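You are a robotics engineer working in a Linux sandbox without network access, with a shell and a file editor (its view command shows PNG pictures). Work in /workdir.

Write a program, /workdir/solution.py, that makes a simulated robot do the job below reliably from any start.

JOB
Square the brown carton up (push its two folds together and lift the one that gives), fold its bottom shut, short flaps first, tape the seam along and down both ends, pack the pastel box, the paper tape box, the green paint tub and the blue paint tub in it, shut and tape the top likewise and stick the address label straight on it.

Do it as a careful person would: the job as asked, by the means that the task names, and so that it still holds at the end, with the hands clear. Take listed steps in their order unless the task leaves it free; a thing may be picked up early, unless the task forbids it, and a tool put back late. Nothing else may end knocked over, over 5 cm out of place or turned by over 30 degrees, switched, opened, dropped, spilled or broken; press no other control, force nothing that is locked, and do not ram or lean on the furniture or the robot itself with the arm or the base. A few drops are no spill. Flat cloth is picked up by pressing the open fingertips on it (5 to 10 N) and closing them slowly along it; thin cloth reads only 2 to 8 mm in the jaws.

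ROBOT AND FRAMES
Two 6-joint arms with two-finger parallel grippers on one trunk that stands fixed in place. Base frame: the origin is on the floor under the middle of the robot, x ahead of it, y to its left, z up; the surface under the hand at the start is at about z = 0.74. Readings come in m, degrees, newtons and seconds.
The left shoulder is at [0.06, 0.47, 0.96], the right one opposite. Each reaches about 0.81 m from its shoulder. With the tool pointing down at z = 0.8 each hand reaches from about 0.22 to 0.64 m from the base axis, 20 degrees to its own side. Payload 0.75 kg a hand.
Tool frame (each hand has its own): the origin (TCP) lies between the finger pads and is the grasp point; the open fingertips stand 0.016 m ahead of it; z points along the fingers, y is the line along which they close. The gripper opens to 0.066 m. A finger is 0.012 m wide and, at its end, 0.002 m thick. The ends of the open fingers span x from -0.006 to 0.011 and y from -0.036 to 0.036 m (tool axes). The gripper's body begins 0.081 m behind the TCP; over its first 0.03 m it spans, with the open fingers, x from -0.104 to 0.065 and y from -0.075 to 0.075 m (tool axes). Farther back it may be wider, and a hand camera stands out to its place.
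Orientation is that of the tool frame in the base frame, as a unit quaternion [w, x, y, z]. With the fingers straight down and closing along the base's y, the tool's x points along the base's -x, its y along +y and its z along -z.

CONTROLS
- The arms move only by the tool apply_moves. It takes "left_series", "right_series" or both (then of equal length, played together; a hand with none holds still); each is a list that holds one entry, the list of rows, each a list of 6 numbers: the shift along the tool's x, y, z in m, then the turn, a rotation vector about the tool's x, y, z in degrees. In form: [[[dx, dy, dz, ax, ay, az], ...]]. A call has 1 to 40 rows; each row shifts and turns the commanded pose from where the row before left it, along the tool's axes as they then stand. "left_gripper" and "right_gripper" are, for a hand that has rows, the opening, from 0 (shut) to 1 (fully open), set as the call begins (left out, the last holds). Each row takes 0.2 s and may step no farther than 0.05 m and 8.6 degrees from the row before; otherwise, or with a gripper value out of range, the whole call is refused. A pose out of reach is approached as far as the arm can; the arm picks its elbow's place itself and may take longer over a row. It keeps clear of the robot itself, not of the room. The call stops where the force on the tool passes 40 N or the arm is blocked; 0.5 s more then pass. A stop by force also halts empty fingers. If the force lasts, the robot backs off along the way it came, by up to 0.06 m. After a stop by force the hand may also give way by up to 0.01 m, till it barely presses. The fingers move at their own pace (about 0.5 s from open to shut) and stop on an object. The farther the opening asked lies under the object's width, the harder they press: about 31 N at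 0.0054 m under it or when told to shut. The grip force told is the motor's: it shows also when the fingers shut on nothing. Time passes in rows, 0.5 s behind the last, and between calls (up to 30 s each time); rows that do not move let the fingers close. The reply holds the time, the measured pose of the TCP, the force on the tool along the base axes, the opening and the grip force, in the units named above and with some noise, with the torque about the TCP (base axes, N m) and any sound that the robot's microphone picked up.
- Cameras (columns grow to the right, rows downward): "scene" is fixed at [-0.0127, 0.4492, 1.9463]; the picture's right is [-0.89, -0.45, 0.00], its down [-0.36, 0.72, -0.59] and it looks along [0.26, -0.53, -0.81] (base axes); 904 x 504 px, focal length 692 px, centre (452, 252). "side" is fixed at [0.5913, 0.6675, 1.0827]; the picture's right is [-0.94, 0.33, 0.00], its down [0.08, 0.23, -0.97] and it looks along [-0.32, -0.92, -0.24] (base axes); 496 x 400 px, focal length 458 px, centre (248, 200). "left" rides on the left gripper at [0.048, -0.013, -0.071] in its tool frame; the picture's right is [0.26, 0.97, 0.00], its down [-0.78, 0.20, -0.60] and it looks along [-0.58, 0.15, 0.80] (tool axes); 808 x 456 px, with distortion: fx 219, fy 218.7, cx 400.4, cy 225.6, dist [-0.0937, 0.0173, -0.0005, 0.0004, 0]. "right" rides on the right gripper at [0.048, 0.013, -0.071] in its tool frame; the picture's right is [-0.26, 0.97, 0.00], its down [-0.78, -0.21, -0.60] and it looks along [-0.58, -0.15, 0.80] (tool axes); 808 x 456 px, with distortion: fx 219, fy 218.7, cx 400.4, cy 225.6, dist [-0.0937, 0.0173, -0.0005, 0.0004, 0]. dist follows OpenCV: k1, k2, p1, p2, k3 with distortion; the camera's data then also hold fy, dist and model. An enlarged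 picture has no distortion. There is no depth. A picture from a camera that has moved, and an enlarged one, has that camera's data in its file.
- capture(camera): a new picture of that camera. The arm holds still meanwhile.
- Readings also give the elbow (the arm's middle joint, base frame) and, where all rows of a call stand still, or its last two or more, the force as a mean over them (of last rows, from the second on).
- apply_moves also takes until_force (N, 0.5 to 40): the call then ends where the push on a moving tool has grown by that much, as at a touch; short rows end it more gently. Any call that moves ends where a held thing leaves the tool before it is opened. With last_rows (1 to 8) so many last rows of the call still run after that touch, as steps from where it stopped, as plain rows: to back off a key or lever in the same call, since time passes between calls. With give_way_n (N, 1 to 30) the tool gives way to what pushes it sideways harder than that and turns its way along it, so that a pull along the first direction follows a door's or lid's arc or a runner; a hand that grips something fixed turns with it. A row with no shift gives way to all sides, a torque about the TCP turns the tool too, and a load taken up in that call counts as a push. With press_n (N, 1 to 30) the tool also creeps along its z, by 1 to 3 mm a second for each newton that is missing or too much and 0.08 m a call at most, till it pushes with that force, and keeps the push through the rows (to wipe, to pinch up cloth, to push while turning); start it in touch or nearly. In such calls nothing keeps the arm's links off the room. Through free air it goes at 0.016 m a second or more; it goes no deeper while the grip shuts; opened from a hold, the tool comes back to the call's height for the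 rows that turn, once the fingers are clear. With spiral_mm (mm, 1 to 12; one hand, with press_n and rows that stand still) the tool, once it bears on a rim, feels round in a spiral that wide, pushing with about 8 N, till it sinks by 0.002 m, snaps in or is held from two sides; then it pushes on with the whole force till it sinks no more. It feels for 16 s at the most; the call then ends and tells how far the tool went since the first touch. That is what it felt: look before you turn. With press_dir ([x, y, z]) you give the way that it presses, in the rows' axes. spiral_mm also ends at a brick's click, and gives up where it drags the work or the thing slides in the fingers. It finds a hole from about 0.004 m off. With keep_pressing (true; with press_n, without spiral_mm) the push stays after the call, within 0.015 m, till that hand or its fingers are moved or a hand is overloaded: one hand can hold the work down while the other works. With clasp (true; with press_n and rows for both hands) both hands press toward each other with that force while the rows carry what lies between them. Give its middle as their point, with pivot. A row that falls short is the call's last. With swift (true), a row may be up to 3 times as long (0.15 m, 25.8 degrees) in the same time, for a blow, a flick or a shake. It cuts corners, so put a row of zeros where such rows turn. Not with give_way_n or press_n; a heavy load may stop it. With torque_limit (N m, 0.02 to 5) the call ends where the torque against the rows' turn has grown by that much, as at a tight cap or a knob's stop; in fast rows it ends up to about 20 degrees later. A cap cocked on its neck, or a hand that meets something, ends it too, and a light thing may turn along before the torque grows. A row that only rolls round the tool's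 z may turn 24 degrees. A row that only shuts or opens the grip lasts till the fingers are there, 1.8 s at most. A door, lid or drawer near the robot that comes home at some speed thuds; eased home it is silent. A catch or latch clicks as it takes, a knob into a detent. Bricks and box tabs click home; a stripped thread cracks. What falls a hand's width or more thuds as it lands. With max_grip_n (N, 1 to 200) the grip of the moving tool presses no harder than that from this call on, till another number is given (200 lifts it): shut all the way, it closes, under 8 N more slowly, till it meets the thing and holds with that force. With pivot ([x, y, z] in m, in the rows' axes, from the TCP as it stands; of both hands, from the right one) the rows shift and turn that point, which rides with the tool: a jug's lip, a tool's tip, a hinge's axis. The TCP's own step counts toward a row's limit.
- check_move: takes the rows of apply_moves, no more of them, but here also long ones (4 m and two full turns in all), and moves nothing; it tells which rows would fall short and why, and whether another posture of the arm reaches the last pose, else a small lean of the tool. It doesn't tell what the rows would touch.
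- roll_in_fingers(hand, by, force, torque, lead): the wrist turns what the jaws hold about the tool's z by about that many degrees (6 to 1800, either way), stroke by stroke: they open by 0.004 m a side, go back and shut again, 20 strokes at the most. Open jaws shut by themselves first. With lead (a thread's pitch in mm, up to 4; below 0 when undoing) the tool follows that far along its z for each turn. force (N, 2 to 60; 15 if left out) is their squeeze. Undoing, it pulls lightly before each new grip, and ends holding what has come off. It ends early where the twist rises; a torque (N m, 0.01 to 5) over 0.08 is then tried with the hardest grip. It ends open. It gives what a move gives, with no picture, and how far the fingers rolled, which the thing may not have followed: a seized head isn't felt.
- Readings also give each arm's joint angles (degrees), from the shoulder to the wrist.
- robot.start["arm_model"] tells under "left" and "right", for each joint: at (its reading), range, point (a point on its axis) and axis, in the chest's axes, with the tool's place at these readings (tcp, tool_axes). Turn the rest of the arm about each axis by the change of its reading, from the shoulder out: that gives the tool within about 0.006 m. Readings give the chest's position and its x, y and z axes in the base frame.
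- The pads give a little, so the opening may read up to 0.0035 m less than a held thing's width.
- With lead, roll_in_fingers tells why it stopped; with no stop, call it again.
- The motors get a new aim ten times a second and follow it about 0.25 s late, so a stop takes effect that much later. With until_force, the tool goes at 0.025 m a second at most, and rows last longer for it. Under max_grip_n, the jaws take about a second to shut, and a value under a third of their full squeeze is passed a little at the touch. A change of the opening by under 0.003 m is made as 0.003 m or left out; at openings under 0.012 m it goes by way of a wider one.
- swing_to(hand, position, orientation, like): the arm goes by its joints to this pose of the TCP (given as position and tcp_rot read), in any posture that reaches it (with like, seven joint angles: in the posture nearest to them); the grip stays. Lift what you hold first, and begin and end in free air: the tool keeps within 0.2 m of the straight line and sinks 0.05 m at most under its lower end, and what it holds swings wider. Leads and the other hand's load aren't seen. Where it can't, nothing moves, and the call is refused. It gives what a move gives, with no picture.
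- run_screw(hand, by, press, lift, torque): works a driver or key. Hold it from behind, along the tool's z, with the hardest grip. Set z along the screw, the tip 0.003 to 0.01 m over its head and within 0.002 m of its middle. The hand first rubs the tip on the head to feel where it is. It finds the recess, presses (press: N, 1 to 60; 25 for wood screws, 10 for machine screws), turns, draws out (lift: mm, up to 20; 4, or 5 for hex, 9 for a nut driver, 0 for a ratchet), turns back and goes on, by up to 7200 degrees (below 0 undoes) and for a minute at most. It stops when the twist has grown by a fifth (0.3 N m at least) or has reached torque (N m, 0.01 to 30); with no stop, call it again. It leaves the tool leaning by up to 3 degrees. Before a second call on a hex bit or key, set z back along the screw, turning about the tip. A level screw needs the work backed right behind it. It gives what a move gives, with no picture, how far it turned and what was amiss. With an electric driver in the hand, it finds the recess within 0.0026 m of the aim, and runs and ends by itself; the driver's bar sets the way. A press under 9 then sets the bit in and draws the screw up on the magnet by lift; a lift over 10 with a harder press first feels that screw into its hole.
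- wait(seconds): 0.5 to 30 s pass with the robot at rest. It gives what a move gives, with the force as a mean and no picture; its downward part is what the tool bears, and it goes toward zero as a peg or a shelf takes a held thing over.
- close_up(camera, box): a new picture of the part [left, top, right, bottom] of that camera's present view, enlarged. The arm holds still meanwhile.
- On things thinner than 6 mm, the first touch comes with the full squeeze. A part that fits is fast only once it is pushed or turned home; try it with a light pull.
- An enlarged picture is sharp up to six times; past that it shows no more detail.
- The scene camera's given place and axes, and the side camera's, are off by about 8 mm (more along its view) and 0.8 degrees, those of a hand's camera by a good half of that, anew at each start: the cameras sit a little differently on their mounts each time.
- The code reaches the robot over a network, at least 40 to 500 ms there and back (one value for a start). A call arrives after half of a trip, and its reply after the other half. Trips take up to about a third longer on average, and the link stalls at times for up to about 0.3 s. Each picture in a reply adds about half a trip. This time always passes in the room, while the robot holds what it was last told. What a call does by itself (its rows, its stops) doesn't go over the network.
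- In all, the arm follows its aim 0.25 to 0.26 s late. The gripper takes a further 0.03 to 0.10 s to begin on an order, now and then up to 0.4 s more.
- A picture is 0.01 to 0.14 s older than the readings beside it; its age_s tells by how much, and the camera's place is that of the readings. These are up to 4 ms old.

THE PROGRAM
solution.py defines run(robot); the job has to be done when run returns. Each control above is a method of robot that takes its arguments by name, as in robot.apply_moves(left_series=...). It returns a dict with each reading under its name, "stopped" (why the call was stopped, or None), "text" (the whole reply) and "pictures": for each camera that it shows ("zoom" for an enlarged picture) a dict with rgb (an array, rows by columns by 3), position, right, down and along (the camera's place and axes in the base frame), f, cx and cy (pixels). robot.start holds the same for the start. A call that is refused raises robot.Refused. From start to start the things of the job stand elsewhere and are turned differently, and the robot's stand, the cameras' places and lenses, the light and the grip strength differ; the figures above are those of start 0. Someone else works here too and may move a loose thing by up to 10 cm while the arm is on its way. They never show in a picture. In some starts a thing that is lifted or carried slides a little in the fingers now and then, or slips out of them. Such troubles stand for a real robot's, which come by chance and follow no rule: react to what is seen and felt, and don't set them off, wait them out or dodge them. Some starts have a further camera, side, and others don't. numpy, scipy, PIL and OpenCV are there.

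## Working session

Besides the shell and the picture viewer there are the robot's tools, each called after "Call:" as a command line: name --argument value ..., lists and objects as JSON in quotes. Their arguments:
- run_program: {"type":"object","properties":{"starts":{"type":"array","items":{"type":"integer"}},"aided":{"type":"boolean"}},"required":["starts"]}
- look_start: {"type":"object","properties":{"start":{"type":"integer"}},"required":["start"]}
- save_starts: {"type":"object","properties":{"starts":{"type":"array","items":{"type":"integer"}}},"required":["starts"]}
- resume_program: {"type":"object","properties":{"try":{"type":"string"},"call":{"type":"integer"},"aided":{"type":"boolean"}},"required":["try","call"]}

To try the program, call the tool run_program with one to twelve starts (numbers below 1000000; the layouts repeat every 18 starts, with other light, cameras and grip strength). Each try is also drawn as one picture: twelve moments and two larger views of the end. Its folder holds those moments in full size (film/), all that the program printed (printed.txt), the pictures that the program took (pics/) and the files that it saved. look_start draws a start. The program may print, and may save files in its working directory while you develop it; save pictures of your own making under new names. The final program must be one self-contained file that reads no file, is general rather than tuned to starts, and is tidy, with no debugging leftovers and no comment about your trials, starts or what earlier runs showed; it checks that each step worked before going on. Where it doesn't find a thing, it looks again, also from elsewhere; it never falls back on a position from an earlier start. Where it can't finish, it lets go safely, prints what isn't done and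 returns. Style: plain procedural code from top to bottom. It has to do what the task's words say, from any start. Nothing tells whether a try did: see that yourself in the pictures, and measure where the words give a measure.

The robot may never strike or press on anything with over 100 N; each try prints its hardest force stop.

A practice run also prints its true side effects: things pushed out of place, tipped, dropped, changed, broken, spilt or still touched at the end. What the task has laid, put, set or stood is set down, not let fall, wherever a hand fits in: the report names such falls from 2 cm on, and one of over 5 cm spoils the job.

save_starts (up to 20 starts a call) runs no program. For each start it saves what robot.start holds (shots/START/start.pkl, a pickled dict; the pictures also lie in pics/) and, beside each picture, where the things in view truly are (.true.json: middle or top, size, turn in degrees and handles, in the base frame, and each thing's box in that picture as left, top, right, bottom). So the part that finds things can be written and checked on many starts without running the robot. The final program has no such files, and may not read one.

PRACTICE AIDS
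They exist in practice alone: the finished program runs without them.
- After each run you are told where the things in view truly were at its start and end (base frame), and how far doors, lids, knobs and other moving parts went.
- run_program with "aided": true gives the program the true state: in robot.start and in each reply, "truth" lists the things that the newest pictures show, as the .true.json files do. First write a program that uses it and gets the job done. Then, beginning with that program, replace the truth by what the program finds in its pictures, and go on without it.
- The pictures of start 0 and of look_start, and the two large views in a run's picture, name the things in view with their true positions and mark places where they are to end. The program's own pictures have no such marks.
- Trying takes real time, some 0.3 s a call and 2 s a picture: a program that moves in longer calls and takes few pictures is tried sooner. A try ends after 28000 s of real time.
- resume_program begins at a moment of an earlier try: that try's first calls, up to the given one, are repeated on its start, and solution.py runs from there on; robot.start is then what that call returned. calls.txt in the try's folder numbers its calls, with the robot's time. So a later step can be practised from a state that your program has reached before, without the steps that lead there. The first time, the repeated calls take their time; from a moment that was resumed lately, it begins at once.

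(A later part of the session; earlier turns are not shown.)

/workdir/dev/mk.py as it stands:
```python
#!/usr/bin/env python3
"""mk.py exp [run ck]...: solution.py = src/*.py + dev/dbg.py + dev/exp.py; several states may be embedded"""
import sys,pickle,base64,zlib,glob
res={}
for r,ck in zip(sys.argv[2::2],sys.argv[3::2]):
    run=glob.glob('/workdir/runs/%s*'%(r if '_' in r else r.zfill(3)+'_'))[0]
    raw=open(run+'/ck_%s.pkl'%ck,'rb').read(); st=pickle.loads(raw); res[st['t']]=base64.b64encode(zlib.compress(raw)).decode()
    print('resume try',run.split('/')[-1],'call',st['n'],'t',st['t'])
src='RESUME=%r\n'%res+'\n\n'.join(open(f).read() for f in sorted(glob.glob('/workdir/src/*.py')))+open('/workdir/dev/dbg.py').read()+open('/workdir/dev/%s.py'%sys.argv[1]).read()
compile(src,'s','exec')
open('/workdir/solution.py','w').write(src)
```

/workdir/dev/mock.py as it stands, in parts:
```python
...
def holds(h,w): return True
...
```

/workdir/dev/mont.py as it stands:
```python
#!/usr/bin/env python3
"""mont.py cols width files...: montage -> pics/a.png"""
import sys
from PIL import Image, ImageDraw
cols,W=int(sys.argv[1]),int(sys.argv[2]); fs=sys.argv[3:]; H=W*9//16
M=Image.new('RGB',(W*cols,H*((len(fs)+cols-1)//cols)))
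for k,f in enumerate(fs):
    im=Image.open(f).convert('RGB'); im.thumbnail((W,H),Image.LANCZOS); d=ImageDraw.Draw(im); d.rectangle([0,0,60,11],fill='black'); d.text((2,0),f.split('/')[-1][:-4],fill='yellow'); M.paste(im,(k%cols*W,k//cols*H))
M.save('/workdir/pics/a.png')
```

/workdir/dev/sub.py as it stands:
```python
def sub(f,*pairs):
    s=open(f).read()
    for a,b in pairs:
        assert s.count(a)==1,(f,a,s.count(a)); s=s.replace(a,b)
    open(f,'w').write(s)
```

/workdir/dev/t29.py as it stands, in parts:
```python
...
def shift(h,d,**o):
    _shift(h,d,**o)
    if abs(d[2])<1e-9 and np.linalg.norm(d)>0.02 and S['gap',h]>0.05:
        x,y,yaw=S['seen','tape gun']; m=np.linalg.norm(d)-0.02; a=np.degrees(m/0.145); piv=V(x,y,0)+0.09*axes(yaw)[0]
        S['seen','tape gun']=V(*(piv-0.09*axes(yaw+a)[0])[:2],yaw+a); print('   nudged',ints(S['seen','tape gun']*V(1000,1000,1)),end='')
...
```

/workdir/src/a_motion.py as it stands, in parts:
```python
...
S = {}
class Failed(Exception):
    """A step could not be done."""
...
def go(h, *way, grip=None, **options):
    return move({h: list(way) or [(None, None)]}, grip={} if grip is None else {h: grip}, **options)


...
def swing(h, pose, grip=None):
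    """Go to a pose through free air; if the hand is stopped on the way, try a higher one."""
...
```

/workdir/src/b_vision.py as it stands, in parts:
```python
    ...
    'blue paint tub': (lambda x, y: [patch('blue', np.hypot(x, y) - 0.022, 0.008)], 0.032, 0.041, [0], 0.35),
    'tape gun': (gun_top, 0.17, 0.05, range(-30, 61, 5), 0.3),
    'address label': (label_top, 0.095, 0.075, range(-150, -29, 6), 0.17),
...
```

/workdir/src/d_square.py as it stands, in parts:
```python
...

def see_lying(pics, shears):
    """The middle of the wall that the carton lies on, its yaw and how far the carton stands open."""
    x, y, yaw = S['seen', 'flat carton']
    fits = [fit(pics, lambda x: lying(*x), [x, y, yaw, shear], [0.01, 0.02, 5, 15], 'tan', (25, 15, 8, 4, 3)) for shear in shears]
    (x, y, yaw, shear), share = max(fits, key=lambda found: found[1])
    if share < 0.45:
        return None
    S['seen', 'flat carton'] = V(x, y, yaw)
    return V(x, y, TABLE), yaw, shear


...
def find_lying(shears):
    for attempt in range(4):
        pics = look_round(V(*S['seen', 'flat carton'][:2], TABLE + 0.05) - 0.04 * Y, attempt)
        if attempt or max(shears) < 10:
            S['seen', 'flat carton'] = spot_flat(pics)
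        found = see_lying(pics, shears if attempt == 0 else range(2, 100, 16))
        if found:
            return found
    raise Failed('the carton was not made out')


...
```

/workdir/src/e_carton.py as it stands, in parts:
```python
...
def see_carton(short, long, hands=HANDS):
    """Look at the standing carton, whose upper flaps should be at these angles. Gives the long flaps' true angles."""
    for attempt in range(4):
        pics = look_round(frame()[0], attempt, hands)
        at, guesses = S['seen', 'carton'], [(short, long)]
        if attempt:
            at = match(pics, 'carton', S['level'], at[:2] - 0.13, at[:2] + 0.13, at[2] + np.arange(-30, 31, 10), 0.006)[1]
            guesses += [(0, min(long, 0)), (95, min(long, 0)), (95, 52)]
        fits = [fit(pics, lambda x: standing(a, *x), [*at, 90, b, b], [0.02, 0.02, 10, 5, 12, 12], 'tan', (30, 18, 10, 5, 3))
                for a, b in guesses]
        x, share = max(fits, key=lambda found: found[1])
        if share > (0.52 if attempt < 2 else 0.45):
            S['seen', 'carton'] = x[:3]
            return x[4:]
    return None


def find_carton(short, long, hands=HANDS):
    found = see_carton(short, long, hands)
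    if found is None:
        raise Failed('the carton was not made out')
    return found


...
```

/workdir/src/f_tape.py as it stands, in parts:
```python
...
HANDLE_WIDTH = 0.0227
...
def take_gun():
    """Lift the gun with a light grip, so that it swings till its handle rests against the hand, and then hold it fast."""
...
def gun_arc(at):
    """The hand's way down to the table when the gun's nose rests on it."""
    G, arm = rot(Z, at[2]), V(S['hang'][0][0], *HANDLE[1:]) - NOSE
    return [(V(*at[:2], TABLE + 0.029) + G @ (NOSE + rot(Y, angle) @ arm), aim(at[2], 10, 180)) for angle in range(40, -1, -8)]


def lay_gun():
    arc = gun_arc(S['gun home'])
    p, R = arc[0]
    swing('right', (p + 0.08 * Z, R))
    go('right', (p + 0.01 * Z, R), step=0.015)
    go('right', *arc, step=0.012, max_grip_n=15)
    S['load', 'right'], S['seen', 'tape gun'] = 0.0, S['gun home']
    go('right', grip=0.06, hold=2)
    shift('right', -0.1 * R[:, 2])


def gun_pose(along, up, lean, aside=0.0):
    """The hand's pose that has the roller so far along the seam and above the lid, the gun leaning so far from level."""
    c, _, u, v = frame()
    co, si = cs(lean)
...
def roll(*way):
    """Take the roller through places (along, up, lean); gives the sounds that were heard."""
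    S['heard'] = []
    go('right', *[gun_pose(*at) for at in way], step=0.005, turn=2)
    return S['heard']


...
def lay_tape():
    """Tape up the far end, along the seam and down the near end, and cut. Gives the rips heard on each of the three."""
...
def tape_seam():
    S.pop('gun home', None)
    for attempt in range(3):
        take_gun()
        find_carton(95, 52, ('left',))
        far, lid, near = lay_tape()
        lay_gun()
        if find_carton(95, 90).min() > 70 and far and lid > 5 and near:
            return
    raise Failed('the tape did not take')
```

```bash
cd /workdir && ls runs/087_start36; sed -n 318,332p runs/087_start36/calls.txt; cat runs/087_start36/printed.txt | head; grep -l "left the tool" runs/*/log.txt | while read f; do echo $f; grep "left the tool" $f | cut -c1-170; done | tail -80
```

```text
calls.txt
ck_1.pkl
ck_2.pkl
ck_3.pkl
ck_4.pkl
ck_5.pkl
film
film.png
log.txt
pics
printed.txt
solution.py
318 865.6 s capture
319 868.6 s apply_moves
320 868.8 s capture
321 869.1 s capture
322 875.2 s apply_moves
323 878.5 s apply_moves
324 880.5 s apply_moves
325 882.6 s apply_moves
326 887.5 s apply_moves
327 892.1 s apply_moves
328 893.6 s apply_moves
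329 894.8 s wait
330 895.7 s swing_to
331 896.6 s swing_to
332 901.4 s apply_moves
Stopped, as the tape gun could not be taken. Not done: tape the bottom; turn the carton over; open its top wide; pack the goods; fold the top shut; tape the top; stick the label on.
runs/039_start7/log.txt
   >> stopped in row 2 (right hand): the held thing left the tool; the commanded pose is now the []
   >> stopped in row 3 (left hand): the held thing left the tool; the commanded pose is now the  []
   >> stopped in row 3 (left hand): the held thing left the tool; the commanded pose is now the  []
   >> stopped in row 2 (left hand): the held thing left the tool; the commanded pose is now the  []
runs/077_start11/log.txt
 233 >> apply_moves stopped in row 1 (left hand): the held thing left the tool; the commanded pose is now the measured o
runs/083_start7/log.txt
 199 >> apply_moves stopped in row 2 (left hand): the held thing left the tool; the commanded pose is now the measured o
 203 >> apply_moves stopped in row 1 (left hand): the held thing left the tool; the commanded pose is now the measured o
runs/083_start8/log.txt
 199 >> apply_moves stopped in row 3 (right hand): the held thing left the tool; the commanded pose is now the measured 
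runs/084_start7/log.txt
 455 >> apply_moves stopped in row 2 (right hand): the held thing left the tool; the commanded pose is now the measured 
 459 >> apply_moves stopped in row 2 (right hand): the held thing left the tool; the commanded pose is now the measured 
runs/085_start7/log.txt
 454 >> apply_moves stopped in row 3 (right hand): the held thing left the tool; the commanded pose is now the measured 
 458 >> apply_moves stopped in row 1 (left hand): the held thing left the tool; the commanded pose is now the measured o
runs/086_start20/log.txt
 193 >> apply_moves stopped in row 2 (left hand): the held thing left the tool; the commanded pose is now the measured o
runs/086_start32/log.txt
  76 >> apply_moves stopped in row 5 (left hand): the held thing left the tool; the commanded pose is now the measured o
 215 >> apply_moves stopped in row 3 (left hand): the held thing left the tool; the commanded pose is now the measured o
 220 >> apply_moves stopped in row 2 (left hand): the held thing left the tool; the commanded pose is now the measured o
runs/087_start36/log.txt
 197 >> apply_moves stopped in row 1 (left hand): the held thing left the tool; the commanded pose is now the measured o
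 328 >> apply_moves stopped in row 4 (right hand): the held thing left the tool; the commanded pose is now the measured  heard: thud
runs/087_start38/log.txt
 263 >> apply_moves stopped in row 2 (right hand): the held thing left the tool; the commanded pose is now the measured 
 266 >> swing_to stopped (left hand): the held thing left the tool; the commanded pose is now the measured one
 267 >> apply_moves stopped in row 6 (left hand): the held thing left the tool; the commanded pose is now the measured o
 526 >> apply_moves stopped in row 6 (right hand): the held thing left the tool; the commanded pose is now the measured 
 530 >> apply_moves stopped in row 4 (left hand): the held thing left the tool; the commanded pose is now the measured o
 534 >> apply_moves stopped in row 4 (left hand): the held thing left the tool; the commanded pose is now the measured o
 540 >> apply_moves stopped in row 2 (left hand): the held thing left the tool; the commanded pose is now the measured o
runs/087_start40/log.txt
 211 >> apply_moves stopped in row 2 (left hand): the held thing left the tool; the commanded pose is now the measured o
runs/087_start41/log.txt
 190 >> apply_moves stopped in row 5 (right hand): the held thing left the tool; the commanded pose is now the measured 
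 194 >> apply_moves stopped in row 4 (left hand): the held thing left the tool; the commanded pose is now the measured o
 440 >> apply_moves stopped in row 1 (right hand): the held thing left the tool; the commanded pose is now the measured 
runs/087_start42/log.txt
 192 >> apply_moves stopped in row 2 (left hand): the held thing left the tool; the commanded pose is now the measured o
 197 >> apply_moves stopped in row 1 (left hand): the held thing left the tool; the commanded pose is now the measured o
 414 >> apply_moves stopped in row 1 (right hand): the held thing left the tool; the commanded pose is now the measured 
 419 >> apply_moves stopped in row 1 (right hand): the held thing left the tool; the commanded pose is now the measured 
 421 >> swing_to stopped (left hand): the held thing left the tool; the commanded pose is now the measured one
runs/087_start45/log.txt
 206 >> apply_moves stopped in row 3 (left hand): the held thing left the tool; the commanded pose is now the measured o
 211 >> apply_moves stopped in row 1 (right hand): the held thing left the tool; the commanded pose is now the measured 
 214 >> swing_to stopped (left hand): the held thing left the tool; the commanded pose is now the measured one
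runs/087_start46/log.txt
 199 >> apply_moves stopped in row 2 (left hand): the held thing left the tool; the commanded pose is now the measured o
runs/087_start49/log.txt
 186 >> apply_moves stopped in row 2 (left hand): the held thing left the tool; the commanded pose is now the measured o
 191 >> apply_moves stopped in row 2 (left hand): the held thing left the tool; the commanded pose is now the measured o
 196 >> apply_moves stopped in row 2 (left hand): the held thing left the tool; the commanded pose is now the measured o
 415 >> apply_moves stopped in row 1 (right hand): the held thing left the tool; the commanded pose is now the measured 
 420 >> apply_moves stopped in row 2 (left hand): the held thing left the tool; the commanded pose is now the measured o
runs/087_start50/log.txt
 215 >> apply_moves stopped in row 2 (right hand): the held thing left the tool; the commanded pose is now the measured 
 220 >> apply_moves stopped in row 2 (left hand): the held thing left the tool; the commanded pose is now the measured o
 225 >> apply_moves stopped in row 1 (left hand): the held thing left the tool; the commanded pose is now the measured o
```

```bash
cd /workdir && ls runs/087_start36/film runs/087_start36/pics | tr '\n' ' ' | cut -c1-1800
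```

```text
runs/087_start36/film: 00_0s.png 01_50s.png 02_102s.png 03_186s.png 04_278s.png 05_426s.png 06_578s.png 07_661s.png 08_820s.png 09_921s.png 10_1055s.png 11_1133s.png  runs/087_start36/pics: 000_left.json 000_left.png 000_right.json 000_right.png 000_scene.json 000_scene.png 000_side.json 000_side.png 006_scene.json 006_scene.png 009_right.json 009_right.png 012_right.json 012_right.png 015_right.json 015_right.png 018_right.json 018_right.png 020_right.json 020_right.png 023_right.json 023_right.png 028_left.json 028_left.png 031_left.json 031_left.png 034_left.json 034_left.png 037_left.json 037_left.png 040_left.json 040_left.png 042_left.json 042_left.png 050_scene.json 050_scene.png 052_right.json 052_right.png 055_right.json 055_right.png 059_scene.json 059_scene.png 061_left.json 061_left.png 063_left.json 063_left.png 067_right.json 067_right.png 073_left.json 073_left.png 089_left.json 089_left.png 093_left.json 093_left.png 108_left.json 108_left.png 112_left.json 112_left.png 128_right.json 128_right.png 132_right.json 132_right.png 151_left.json 151_left.png 152_right.json 152_right.png 153_scene.json 153_scene.png 168_left.json 168_left.png 169_right.json 169_right.png 170_scene.json 170_scene.png 202_left.json 202_left.png 203_right.json 203_right.png 204_scene.json 204_scene.png 224_left.json 224_left.png 225_right.json 225_right.png 226_scene.json 226_scene.png 247_left.json 247_left.png 248_right.json 248_right.png 249_scene.json 249_scene.png 258_left.json 258_left.png 259_right.json 259_right.png 260_scene.json 260_scene.png 273_left.json 273_left.png 274_right.json 274_right.png 275_scene.json 275_scene.png 278_right.json 278_right.png 285_right.json 285_right.png 288_left.json 288_left.png 289_scene.json 289_scene.png 344_left.json 344_left.png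 345_r
```

View /workdir/runs/087_start36/film.png

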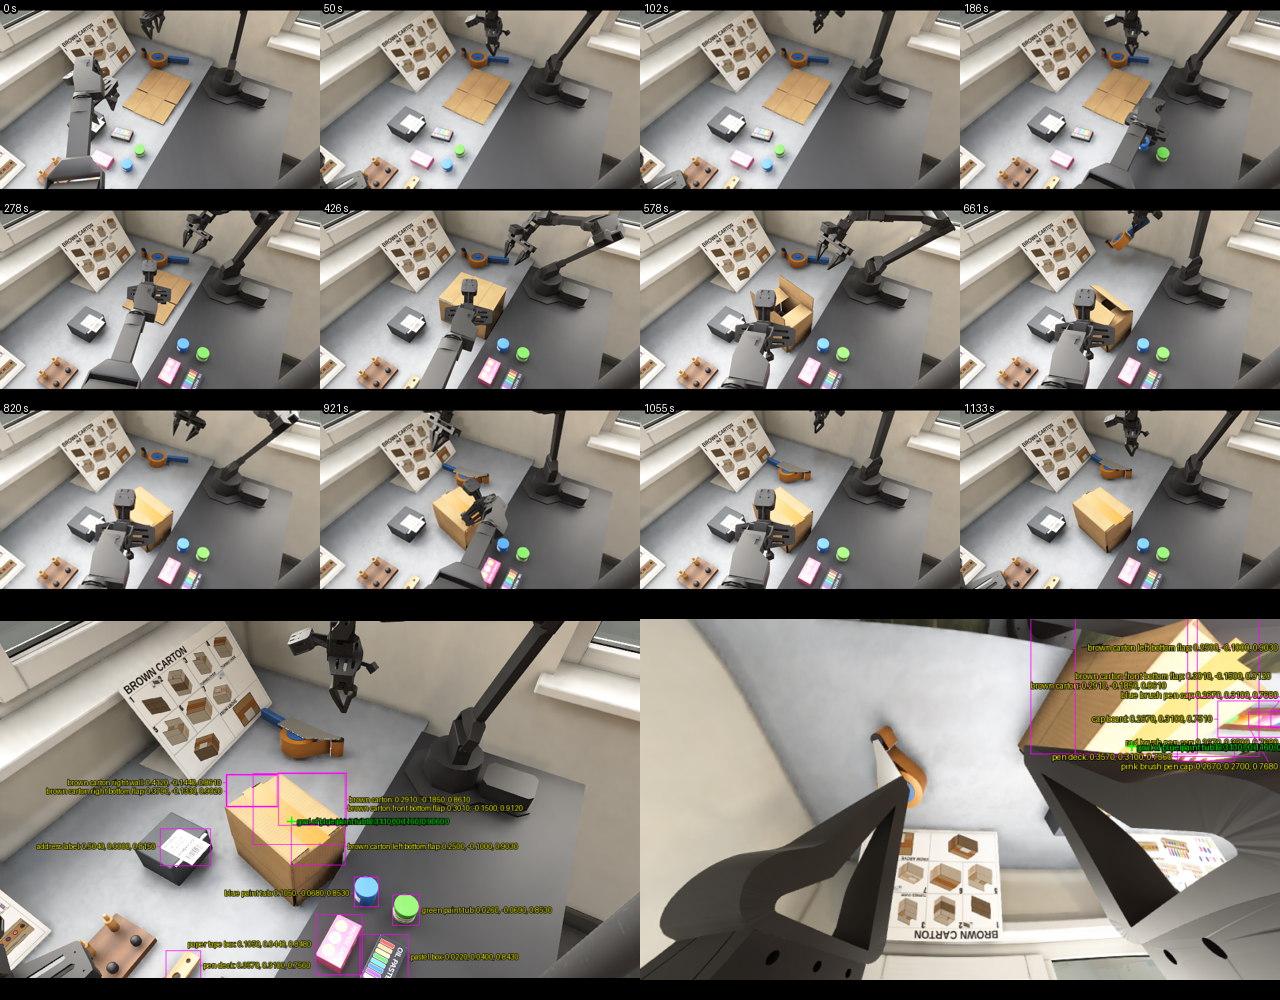

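```bash
cd /workdir && cut -c1-200 runs/087_start38/log.txt | grep -v " match \| spot " | sed -n '/== 2/,/== 5/p;/== 9/,/== 10/p' | head -70; grep -h "see_hang" -B1 runs/08[3-7]*/log.txt | grep fit | awk '{print $3,$4,$5,$6}' | tr '\n' ';'
```

```text
== 2 square the carton up
 159   fit 0.91 467,-117 -89.0 1.8
 159 find_lying -> [[0.467, -0.117, 0.74], -88.991, 1.847]
 175   fit 0.48 327,-128 -89.8 1.6
 175 find_lying -> [[0.327, -0.128, 0.74], -89.783, 1.615]
 187 >> apply_moves stopped in row 5 (right hand): the force on the tool passed its limit at 40 N (the readings are from
       B pushed 329,-200,746 yaw -91 tilt 0 lw 2.0 | B l0 r? f0 b0 | T l0 r0 f0 b?
 205   fit 0.24 327,-138 -88.2 95.9
 205   fit 0.54 328,-129 -91.0 2.1
 205   fit 0.54 328,-129 -91.0 2.1
 205   fit 0.43 324,-129 -90.7 13.4
 205 find_lying -> [[0.328, -0.129, 0.74], -90.979, 2.072]
 214 >> apply_moves stopped in row 5 (right hand): the force on the tool passed its limit at 40 N (the readings are from
       B pushed 328,-134,814 yaw -91 tilt 0 lw 91.0 | B l0 r? f0 b0 | T l0 r0 f? b0
 233   fit 0.47 324,-135 -91.5 91.6
 233   fit 0.38 323,-132 -90.9 38.0
 233   fit 0.47 324,-135 -91.5 91.6
 233   fit 0.48 324,-135 -91.5 91.6
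 233 find_lying -> [[0.324, -0.135, 0.74], -91.546, 91.635]
       B  328,-134,814 yaw -91 tilt 0 lw 91.0 | B l0 r0 f? b0 | T l0 r0 f? b0
MARK 3 233 t 603
== 3 stand it bottom up
 251   fit 0.58 302,-141 -93.5 94.0 3.3 7.2
 251 see_carton 0 0 -> [3.323, 7.248]
       B  301,-142,859 yaw -93 tilt 88 lw 91.0 | B l0 r0 f0 b0 | T l0 r0 f? b?
MARK 4 251 t 662
== 4 fold the bottom shut
 263 >> apply_moves stopped in row 2 (right hand): the held thing left the tool; the commanded pose is now the measured 
 266 >> swing_to stopped (left hand): the held thing left the tool; the commanded pose is now the measured one
 267 >> apply_moves stopped in row 6 (left hand): the held thing left the tool; the commanded pose is now the measured o
       pinch l g 12.7 lag 1,2,0 r g 11.5 lag -1,-3,-2
       B short 300,-142,859 yaw -93 tilt 88 lw 89.2 | B l98 r100 f0 b0 | T l1 r1 f? b?
 279   fit 0.56 302,-142 -93.6 88.9 3.6 7.1
 279 see_carton 95 0 -> [3.617, 7.079]
 294   fit 0.55 312,-122 -15.9 85.5 -2.7 -2.8
 294 see_carton 95 0 -> [-2.719, -2.844]
 303 fold_long 0 -> True
       B long 312,-124,861 yaw -16 tilt 90 lw 87.9 | B l98 r100 f53 b53 | T l1 r? f1 b1
 308   fit 0.49 314,-125 -16.2 85.5 55.5 55.9
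 313   fit 0.49 312,-125 -16.4 86.7 55.8 55.1
 313   fit 0.36 311,-124 -16.4 86.9 55.6 42.1
 313   fit 0.40 312,-125 -16.3 87.0 55.8 -30.4
 313   fit 0.49 312,-125 -16.4 86.7 55.8 55.1
 318   fit 0.62 309,-123 -16.6 87.9 55.7 54.9
 318   fit 0.50 309,-123 -16.7 87.7 55.8 30.9
 318   fit 0.54 309,-123 -16.7 87.7 55.6 -22.7
 318   fit 0.62 309,-123 -16.6 87.9 55.7 54.9
 318 see_carton 95 52 -> [55.739, 54.922]
       B  312,-124,861 yaw -17 tilt 90 lw 87.9 | B l98 r100 f53 b53 | T l? r? f1 b1
MARK 5 318 t 837
== 5 tape the bottom
== 9 fold the top shut
 526 >> apply_moves stopped in row 6 (right hand): the held thing left the tool; the commanded pose is now the measured 
 530 >> apply_moves stopped in row 4 (left hand): the held thing left the tool; the commanded pose is now the measured o
 534 >> apply_moves stopped in row 4 (left hand): the held thing left the tool; the commanded pose is now the measured o
 540 >> apply_moves stopped in row 2 (left hand): the held thing left the tool; the commanded pose is now the measured o
       pinch l g 12.7 lag -4,-1,-1 r g 13.6 lag -2,-3,-2
       B short 348,-131,792 yaw 152 tilt 90 lw 87.3 | B l90 r97 f? b? | T l96 r98 f-47 b-47
 552   fit 0.58 346,-130 -28.1 92.7 -48.1 -48.8
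 552 see_carton 95 -48.563 -> [-48.057, -48.752]
 564 fold_long -48.563 -> True
       B long 348,-131,792 yaw 152 tilt 90 lw 87.3 | B l? r? f90 b90 | T l96 r98 f53 b50
 569   fit 0.61 347,-131 -28.4 91.4 55.0 51.9
 569 see_carton 95 52 -> [55.024, 51.878]
       B  348,-131,792 yaw 152 tilt 90 lw 87.3 | B l? r97 f90 b90 | T l96 r98 f53 b50
MARK 10 569 t 1504
== 10 tape the top
0.79 -59,-17 -0.0 52.0;0.24 -51,-13 -0.0 63.8;0.75 -59,-15 -0.0 51.4;0.80 -57,-17 -0.0 50.9;0.80 -60,-17 -0.0 50.7;0.80 -60,-17 -0.0 50.6;0.76 -57,-18 -0.0 53.2;0.79 -59,-16 -0.0 50.7;0.79 -61,-16 -0.0 51.1;0.79 -61,-16 -0.0 51.5;0.71 -60,-15 -0.0 52.2;0.77 -58,-16 -0.0 51.7;0.81 -61,-17 -0.0 52.0;0.80 -55,-17 -0.0 51.7;0.77 -60,-18 -0.0 51.1;0.83 -61,-18 -0.0 51.1;0.79 -59,-18 -0.0 51.0;0.78 -61,-15 -0.0 51.8;0.77 -59,-16 -0.0 50.1;0.83 -59,-17 -0.0 50.6;0.71 -63,-14 0.0 59.2;0.83 -57,-17 -0.0 51.4;0.84 -57,-17 -0.0 50.4;0.81 -58,-17 -0.0 50.3;0.82 -59,-16 -0.0 51.8;0.82 -59,-16 -0.0 50.4;0.80 -61,-15 -0.0 49.9;0.83 -61,-16 -0.0 51.7;0.82 -59,-16 -0.0 50.9;0.81 -61,-16 -0.0 48.9;0.82 -60,-16 -0.0 51.1;0.82 -60,-16 -0.0 50.4;
```

```bash
cd /workdir && sed -n 174,234p runs/087_start38/calls.txt | awk '{printf "%s %.1f %s; ", $1,$2-p,$4; p=$2}'; echo; sed -n 136,170p runs/087_start36/calls.txt | awk '{printf "%s %.1f %s; ", $1,$2-p,$4; p=$2}'; echo; cut -c1-200 runs/087_start36/log.txt | grep -v " match \| spot " | sed -n '/== 2/,/== 3/p'; ls runs/087_start38/*.png runs/087_start38/*.jpg 2>/dev/null; sed -n 60,133p dev/dbg.py | cut -c1-240
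```

```text
174 378.1 capture; 175 0.4 capture; 176 4.1 apply_moves; 177 4.1 apply_moves; 178 1.9 apply_moves; 179 2.0 apply_moves; 180 1.5 apply_moves; 181 1.5 apply_moves; 182 1.5 apply_moves; 183 1.6 apply_moves; 184 1.9 apply_moves; 185 1.8 apply_moves; 186 1.7 apply_moves; 187 1.6 apply_moves; 188 1.2 wait; 189 1.0 swing_to; 190 1.0 swing_to; 191 2.3 apply_moves; 192 3.0 apply_moves; 193 2.7 apply_moves; 194 2.6 apply_moves; 195 7.7 apply_moves; 196 30.7 wait; 197 15.8 wait; 198 4.7 apply_moves; 199 3.5 apply_moves; 200 2.1 apply_moves; 201 4.1 apply_moves; 202 4.2 apply_moves; 203 0.2 capture; 204 0.4 capture; 205 0.3 capture; 206 5.6 apply_moves; 207 4.2 apply_moves; 208 1.9 apply_moves; 209 2.1 apply_moves; 210 1.8 apply_moves; 211 1.5 apply_moves; 212 2.1 apply_moves; 213 1.8 apply_moves; 214 1.8 apply_moves; 215 1.2 wait; 216 1.0 swing_to; 217 1.0 swing_to; 218 2.3 apply_moves; 219 2.5 apply_moves; 220 3.0 apply_moves; 221 2.7 apply_moves; 222 2.6 apply_moves; 223 7.7 apply_moves; 224 30.8 wait; 225 15.7 wait; 226 4.7 apply_moves; 227 3.4 apply_moves; 228 2.3 apply_moves; 229 4.1 apply_moves; 230 4.1 apply_moves; 231 0.2 capture; 232 0.4 capture; 233 0.4 capture; 234 7.6 apply_moves; 
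136 314.9 capture; 137 0.2 capture; 138 0.3 capture; 139 5.1 apply_moves; 140 3.1 apply_moves; 141 1.8 apply_moves; 142 2.2 apply_moves; 143 1.5 apply_moves; 144 1.5 apply_moves; 145 1.5 apply_moves; 146 1.5 apply_moves; 147 1.8 apply_moves; 148 1.7 apply_moves; 149 1.8 apply_moves; 150 1.1 wait; 151 0.9 swing_to; 152 0.9 swing_to; 153 2.1 apply_moves; 154 2.5 apply_moves; 155 2.8 apply_moves; 156 2.7 apply_moves; 157 2.5 apply_moves; 158 7.7 apply_moves; 159 30.7 wait; 160 15.6 wait; 161 4.7 apply_moves; 162 3.3 apply_moves; 163 2.0 apply_moves; 164 4.1 apply_moves; 165 3.3 apply_moves; 166 0.2 capture; 167 0.2 capture; 168 0.3 capture; 169 7.6 apply_moves; 170 4.5 apply_moves; 
== 2 square the carton up
 123   fit 0.86 362,-285 -91.0 2.1
 123 find_lying -> [[0.362, -0.285, 0.74], -90.961, 2.119]
 138   fit 0.74 321,-208 -90.2 2.2
 138 find_lying -> [[0.321, -0.208, 0.74], -90.245, 2.209]
 149 >> apply_moves stopped in row 5 (left hand): the force on the tool passed its limit at 40 N (the readings are from 
       B pushed 326,-222,813 yaw -89 tilt 0 lw 84.3 | B l0 r? f0 b0 | T l0 r0 f? b0
 168   fit 0.76 320,-220 -89.1 85.2
 168   fit 0.28 322,-218 -87.8 4.8
 168   fit 0.75 320,-220 -89.1 85.2
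 168   fit 0.76 320,-220 -89.1 85.2
 168 find_lying -> [[0.32, -0.22, 0.74], -89.078, 85.174]
       B  326,-222,813 yaw -89 tilt 0 lw 84.3 | B l0 r0 f? b0 | T l0 r0 f? b0
MARK 3 168 t 425
== 3 stand it bottom up
runs/087_start38/film.png
runs/087_start38/fit_0294_c.png
runs/087_start38/fit_0388_c.png
runs/087_start38/fit_0515_c.png
runs/087_start38/fit_0629_c.png
TRUE={'tape gun':'blue tape gun','flat carton':'brown carton'}
_match=match
def match(pics,name,base,low,high,yaws,cell):
    r=_match(pics,name,base,low,high,yaws,cell); t=S.get('truth',{}).get(TRUE.get(name,name))
    if (cell<0.002 or high[0]-low[0]>0.3) and not (S.get('mute') and r[0]>1.5*TOPS[name][4] and name!='tape gun'):
        log('%4d   match'%S['n'],name,'%.2f'%r[0],ints(r[1]*V(1000,1000,1)),'' if not t else 'err '+ints(np.r_[1000*(r[1][:2]-t['centre'][:2]),wrap(r[1][2]-t['yaw'],180)*(len(yaws)>1)]))
    return r
_fit=fit
def fit(pics,model,x,spread,kind,reaches):
    r=_fit(pics,model,x,spread,kind,reaches); S['fit']=r
    if len(x)<20 and not S.get('quiet'): log('%4d   fit'%S['n'],'%.2f'%r[1],ints(r[0][:2]*1000),' '.join('%.1f'%a for a in r[0][2:]))
    S['lastfit']=None; LAST[:]=[pics,model(r[0]),kind]
    return r
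LAST=[]
def overlay(tag):
    pics,parts,kind=LAST; ims=[]
    for p in pics[:4]:
        im=np.clip(p['rgb'],0,255).astype(np.uint8).copy(); im[p['free']==0]//=2
        pts=project(p,np.vstack([k[0] for k in parts])); w,at,out,n=edges(p,parts,kind,3)
        lo,hi=np.clip(pts.min(0)-20,0,im.shape[1::-1]).astype(int),np.clip(pts.max(0)+20,0,im.shape[1::-1]).astype(int)
        if (hi-lo).min()<10: continue
        k=min(400/(hi-lo)[0],290/(hi-lo)[1]); im=cv2.resize(im[lo[1]:hi[1],lo[0]:hi[0]],None,fx=k,fy=k)
        for a in (pts-lo+0.5)*k: cv2.circle(im,(int(a[0]),int(a[1])),0,(0,0,255),-1)
        for a in (at-lo+0.5)*k: cv2.circle(im,(int(a[0]),int(a[1])),1,(255,0,0),-1)
        ims.append(np.pad(im[:290,:400],((0,290-min(290,im.shape[0])),(0,400-min(400,im.shape[1])),(0,0))))
    if ims: cv2.imwrite('fit_%04d_%s.png'%(S['n'],tag),np.hstack(ims)[...,::-1])
def traced(*names):
    for n in names:
        def make(n,f):
            def g(*a,**k):
                r=f(*a,**k); log('%4d'%S['n'],n,*[x if isinstance(x,str) else np.round(x,3).tolist() for x in a if not isinstance(x,(dict,list,tuple))],'->',r if not isinstance(r,(tuple,np.ndarray)) else [x if isinstance(x,str) else np.roun
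            return g
        globals()[n]=make(n,globals()[n])
def guarded(f):
    def run(robot):
        import traceback
        try: f(robot)
        except Exception: log(traceback.format_exc()[-600:])
        log('END call',S.get('n'),'t %d'%S.get('t',0))
    return run
def inhand():
    p,Rt=S['at','right']; t=S['truth'].get('blue tape gun')
    if t: log('       gun in tool',ints(Rt.T@(V(*t['centre'])-p)*1000),'tilt',t['tilt'],t['foot_top_z'])
def after(name,f):
    g=globals()[name]
    def w(*a,**k):
        r=g(*a,**k); f(r,*a); return r
    globals()[name]=w
def ends(tag):
    c,yaw,u,v=frame(); top=c+LID*Z; ims=[]; rise('right',1.0)
    for s in(1,-1):
        R=aim(yaw+(90 if s<0 else 0),0,(180 if s>0 else -90)); p=top+s*0.15*u+0.02*Z
        R=aim(yaw+40,10,140) if s>0 else aim(yaw+60,0,60)
        swing('right',drawn_in('right',p+0.1*Z,R),grip=OPEN); go('right',drawn_in('right',p,R)); pic=picture('right'); rise('right',1.0)
        a,b=np.meshgrid(np.arange(-0.08,0.08,0.0005),np.arange(-0.01,0.11,0.0005))
        im=np.clip(cv2.remap(pic['rgb'],np.float32(project(pic,top+s*0.1036*u+a[...,None]*v-b[...,None]*Z)),None,cv2.INTER_LINEAR)*1.3,0,255).astype(np.uint8)
        for k in range(11): cv2.line(im,(0,20+20*k),(30 if k%5 else 60,20+20*k),(255,0,0),1)
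        ims.append(im)
    R=aim(yaw+90,10,0); swing('right',drawn_in('right',top+0.1*Z+0.03*v,R)); pic=picture('right')
    a,b=np.meshgrid(np.arange(-0.12,0.12,0.000667),np.arange(-0.08,0.08,0.000667))
    ims.append(np.clip(cv2.remap(pic['rgb'],np.float32(project(pic,top+a[...,None]*u-b[...,None]*v)),None,cv2.INTER_LINEAR),0,255).astype(np.uint8)[:240])
    cv2.imwrite('ends_%s.png'%tag,np.hstack(ims)[...,::-1])
def true_roller(lean):
    t=S['truth'].get('blue tape gun'); c,yaw=true_box(); p,R=S['at','right']
    if not t: return ''
    G=R@aim(0,S['hang'][1],180).T; o='tool '+ints(R.T@(V(*t['centre'])-p)*1000)
    if c is not None: S['tb']=c
    if 'tb' in S: o+=' roller '+ints(rot(Z,-frame()[1])@(V(*t['centre'])+G@ROLLER-S['tb']-LID*Z)*1000)+' box '+ints(rot(Z,-frame()[1])@(S['tb']-frame()[0])*1000)
    return o
def trace_roll():
    g=roll
    def w(*way):
        r=g(*way); log('%4d    roll'%S['n'],ints(V(*way[-1])*V(1000,1000,1)),' '.join(r),'lag',ints(rot(Z,-frame()[1])@lag('right')*1000),'g %.1f'%(S['gap','right']*1000),'F',ints(rot(Z,-frame()[1])@S['force','right']),true_roller(way[-1][2
    globals()['roll']=w
```

```bash
cd /workdir && python3 dev/mont.py 1 1200 runs/087_start38/fit_0294_c.png runs/087_start38/fit_0388_c.png runs/087_start38/fit_0515_c.png runs/087_start38/fit_0629_c.png; for r in runs/08[67]_*; do echo -n "$r: "; awk '/ fit /{if($1!=n){if(n)printf "%s ",m; n=$1;m=$3} else if($3>m)m=$3} END{print m}' $r/log.txt; done
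```

```text
runs/086_start20: 0.95 0.58 0.68 0.69 0.68 0.76 0.72 0.76 0.78 0.59 0.75 0.71
runs/086_start21: 
runs/086_start31: 
runs/086_start32: 0.90 0.67 0.62 0.67 0.61 0.74 0.68 0.79 0.67 0.53 0.79 0.53 0.52 0.79 0.54 0.54
runs/087_start36: 0.86 0.74 0.76 0.78 0.74 0.79 0.73 0.71 0.70 0.50 0.68 0.77 0.52 0.74 0.62
runs/087_start37: 
runs/087_start38: 0.91 0.48 0.54 0.48 0.58 0.56 0.55 0.49 0.49 0.62 0.81 0.62 0.43 0.29 0.52 0.61 0.56 0.55 0.58 0.61 0.80 0.64 0.51 0.56
runs/087_start39: 
runs/087_start40: 0.98 0.91 0.78 0.81 0.69 0.78 0.74 0.77 0.83 0.61 0.83 0.73 0.58 0.79 0.76 0.58
runs/087_start41: 0.95 0.72 0.62 0.75 0.70 0.66 0.60 0.78 0.77 0.52 0.82 0.73 0.79 0.66 0.77 0.77 0.76 0.78 0.73
runs/087_start42: 0.96 0.93 0.76 0.94 0.85 0.93 0.82 0.83 0.84 0.62 0.93 0.75 0.76 0.72 0.84 0.71 0.87 0.79 0.82
runs/087_start45: 0.94 0.75 0.79 0.83 0.77 0.83 0.78 0.83 0.70 0.58 0.84 0.63 0.59 0.81 0.63 0.60
runs/087_start46: 0.94 0.96 0.77 0.86 0.74 0.78 0.72 0.82 0.72 0.70 0.82 0.71 0.69 0.80 0.74 0.70
runs/087_start48: 
runs/087_start49: 0.97 0.96 0.81 0.89 0.83 0.87 0.79 0.83 0.82 0.66 0.86 0.74 0.74 0.74 0.87 0.82 0.88 0.80
runs/087_start50: 0.90 0.71 0.84 0.76 0.73 0.76 0.65 0.81 0.75 0.61 0.82 0.69 0.60 0.82 0.71 0.63
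```

View /workdir/pics/a.png

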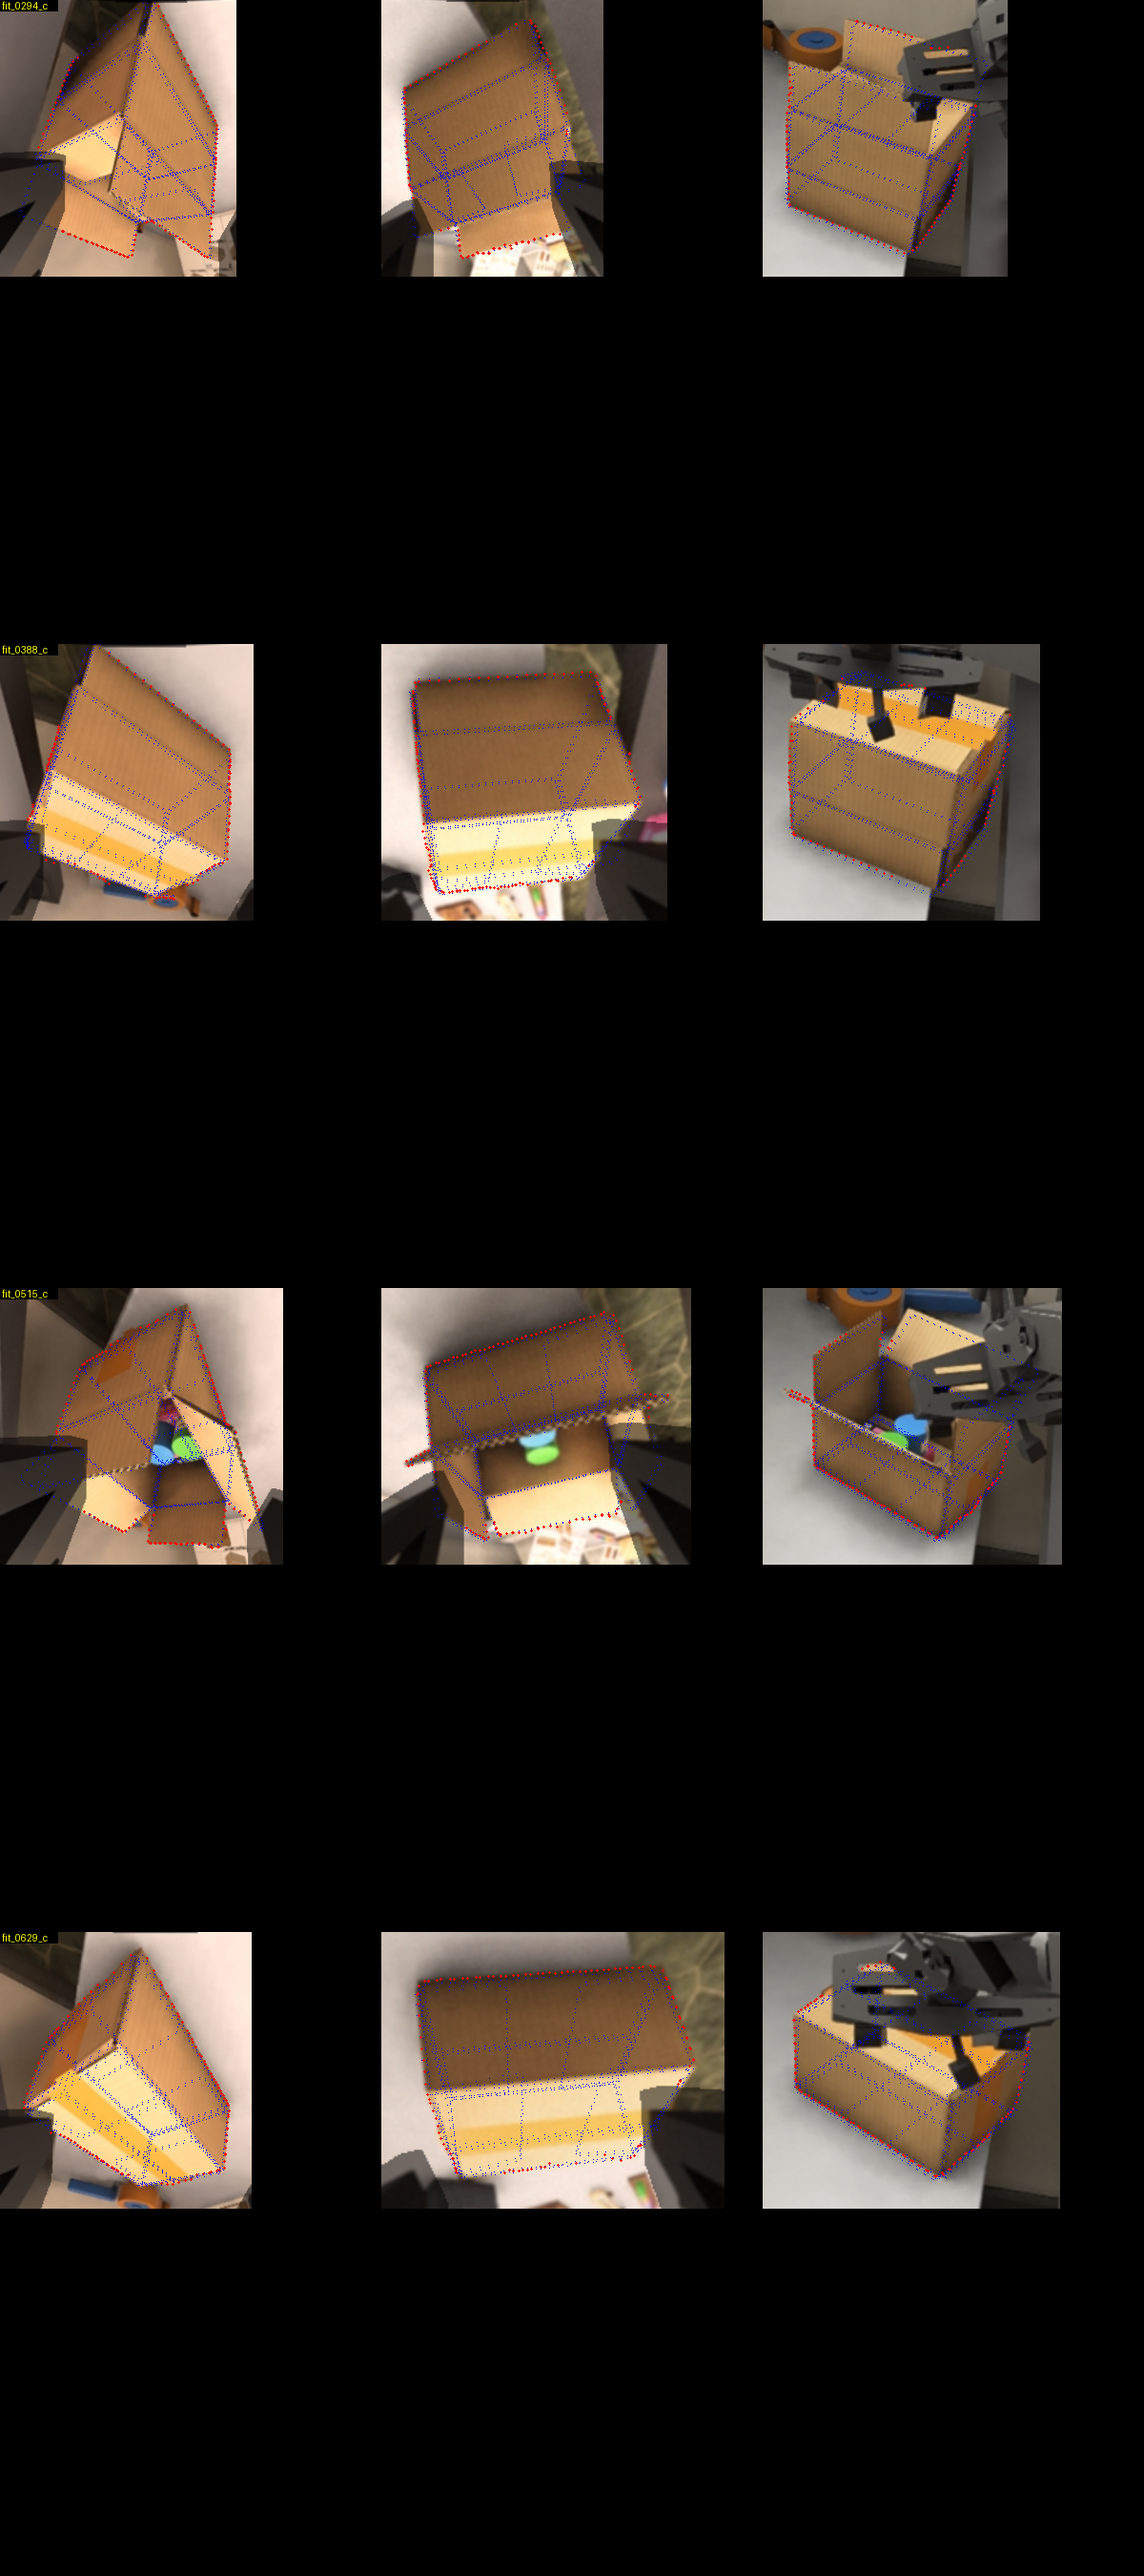

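```bash
cd /workdir && python3 - <<'E'
exec(open('dev/sub.py').read())
sub('src/e_carton.py',("if share > (0.52 if attempt < 2 else 0.45):","if share > 0.52 - 0.04 * attempt:"))
sub('src/d_square.py',("def see_lying(pics, shears):","def see_lying(pics, shears, least):"),("if share < 0.45:","if share < least:"),
 ("range(2, 100, 16))","range(2, 100, 16), 0.45 - 0.025 * attempt)"))
sub('src/b_vision.py',("(gun_top, 0.17, 0.05, range(-30, 61, 5), 0.3)","(gun_top, 0.17, 0.05, range(-60, 300, 5), 0.3)"))
sub('src/f_tape.py',
("""def lay_gun():
    arc = gun_arc(S['gun home'])
    p, R = arc[0]
    swing('right', (p + 0.08 * Z, R))
    go('right', (p + 0.01 * Z, R), step=0.015)
    go('right', *arc, step=0.012, max_grip_n=15)
    S['load', 'right'], S['seen', 'tape gun'] = 0.0, S['gun home']
    go('right', grip=0.06, hold=2)
    shift('right', -0.1 * R[:, 2])
""","""def lay_gun():
    \"\"\"Lay the gun back where it was. False if it has been lost on the way.\"\"\"
    arc = gun_arc(S['gun home'])
    p, R = arc[0]
    swing('right', (p + 0.08 * Z, R))
    held = holds('right', HANDLE_WIDTH)
    if held:
        go('right', (p + 0.01 * Z, R), step=0.015)
        go('right', *arc, step=0.012, max_grip_n=15)
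    S['load', 'right'], S['seen', 'tape gun'] = 0.0, S['gun home']
    go('right', grip=0.06, hold=2)
    shift('right', -0.1 * R[:, 2])
    return held
"""),
('''    """Take the roller through places (along, up, lean); gives the sounds that were heard."""
    S['heard'] = []
    go('right', *[gun_pose(*at) for at in way], step=0.005, turn=2)
''','''    """Take the roller through places (along, up, lean), as long as the gun is held; gives the sounds that were heard."""
    S['heard'] = []
    if holds('right', HANDLE_WIDTH):
        go('right', *[gun_pose(*at) for at in way], step=0.005, turn=2)
'''),
("""    S.pop('gun home', None)
    for attempt in range(3):
        take_gun()
        find_carton(95, 52, ('left',))
        far, lid, near = lay_tape()
        lay_gun()
        if find_carton(95, 90).min() > 70 and far and lid > 5 and near:
            return
    raise Failed('the tape did not take')""","""    S.pop('gun home', None)
    taped = False
    for _ in range(4):
        take_gun()
        if not taped:
            find_carton(95, 52, ('left',))
            far, lid, near = lay_tape()
        put_back = lay_gun()
        taped = find_carton(95, 90).min() > 70 and far and lid > 5 and near
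        if taped and put_back:
            return
    raise Failed('the gun could not be put back' if taped else 'the tape did not take')"""),
("""    far, lid, near = lay_tape()
        put""","""    far, lid, near = lay_tape()
        put"""))
E
grep -n "'gun home'" src/*.py; cat dev/sum.py; python3 dev/mk.py full; python3 dev/mock.py 2>&1 | tail -5
```

```text
src/f_tape.py:57:            S.setdefault('gun home', V(x, y, yaw))
src/f_tape.py:79:    arc = gun_arc(S['gun home'])
src/f_tape.py:86:    S['load', 'right'], S['seen', 'tape gun'] = 0.0, S['gun home']
src/f_tape.py:164:    S.pop('gun home', None)
#!/usr/bin/env python3
"""sum.py RUN: the notable lines of each log of a run"""
import sys,glob,re
for d in sorted(glob.glob('/workdir/runs/%s_*'%sys.argv[1].zfill(3)),key=lambda d:int(d.split('start')[1])):
    try: L=open(d+'/log.txt').read().split('\n')
    except Exception: print(d,'no log'); continue
    print('#####',d.split('/')[-1]); o=[]
    for l in L:
        s=re.sub(r'\s+',' ',l).strip()
        if s.startswith('MARK'): o.append('[%s@%s]'%tuple(s.split()[1:3]))
        elif s.startswith('B short'): o.append('short('+' '.join(re.findall(r'[BT] (l\S+ r\S+)',s))+')')
        elif 'lay_tape' in s: o.append('tape'+s.split('->')[1].replace(' ',''))
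        elif 'held thing left' in s: o.append('~'+s.split()[0])
        elif '>>' in s and 'heard' in s and 'stopped' not in s:
            w=set(s.split('heard:')[1].replace(',',' ').split())-{'rip','snap'}
            if w: o.append('%s:%s'%(s.split()[0],'+'.join(w)))
        elif '>>' in s: o.append('\n   '+s[:130]+'\n')
        elif '!!' in s: o.append('!'+s.split()[0]+' '+' '.join(s.split()[2:]).replace("'",''))
        elif re.match(r'(Stopped|The hands|Traceback|File|\w+Error|END)',s) or ' label end' in s: o.append('\n   '+s[:200])
        elif '-> None' in s or '-> False' in s: o.append('!'+s[:50])
    print(' '.join(o))
```

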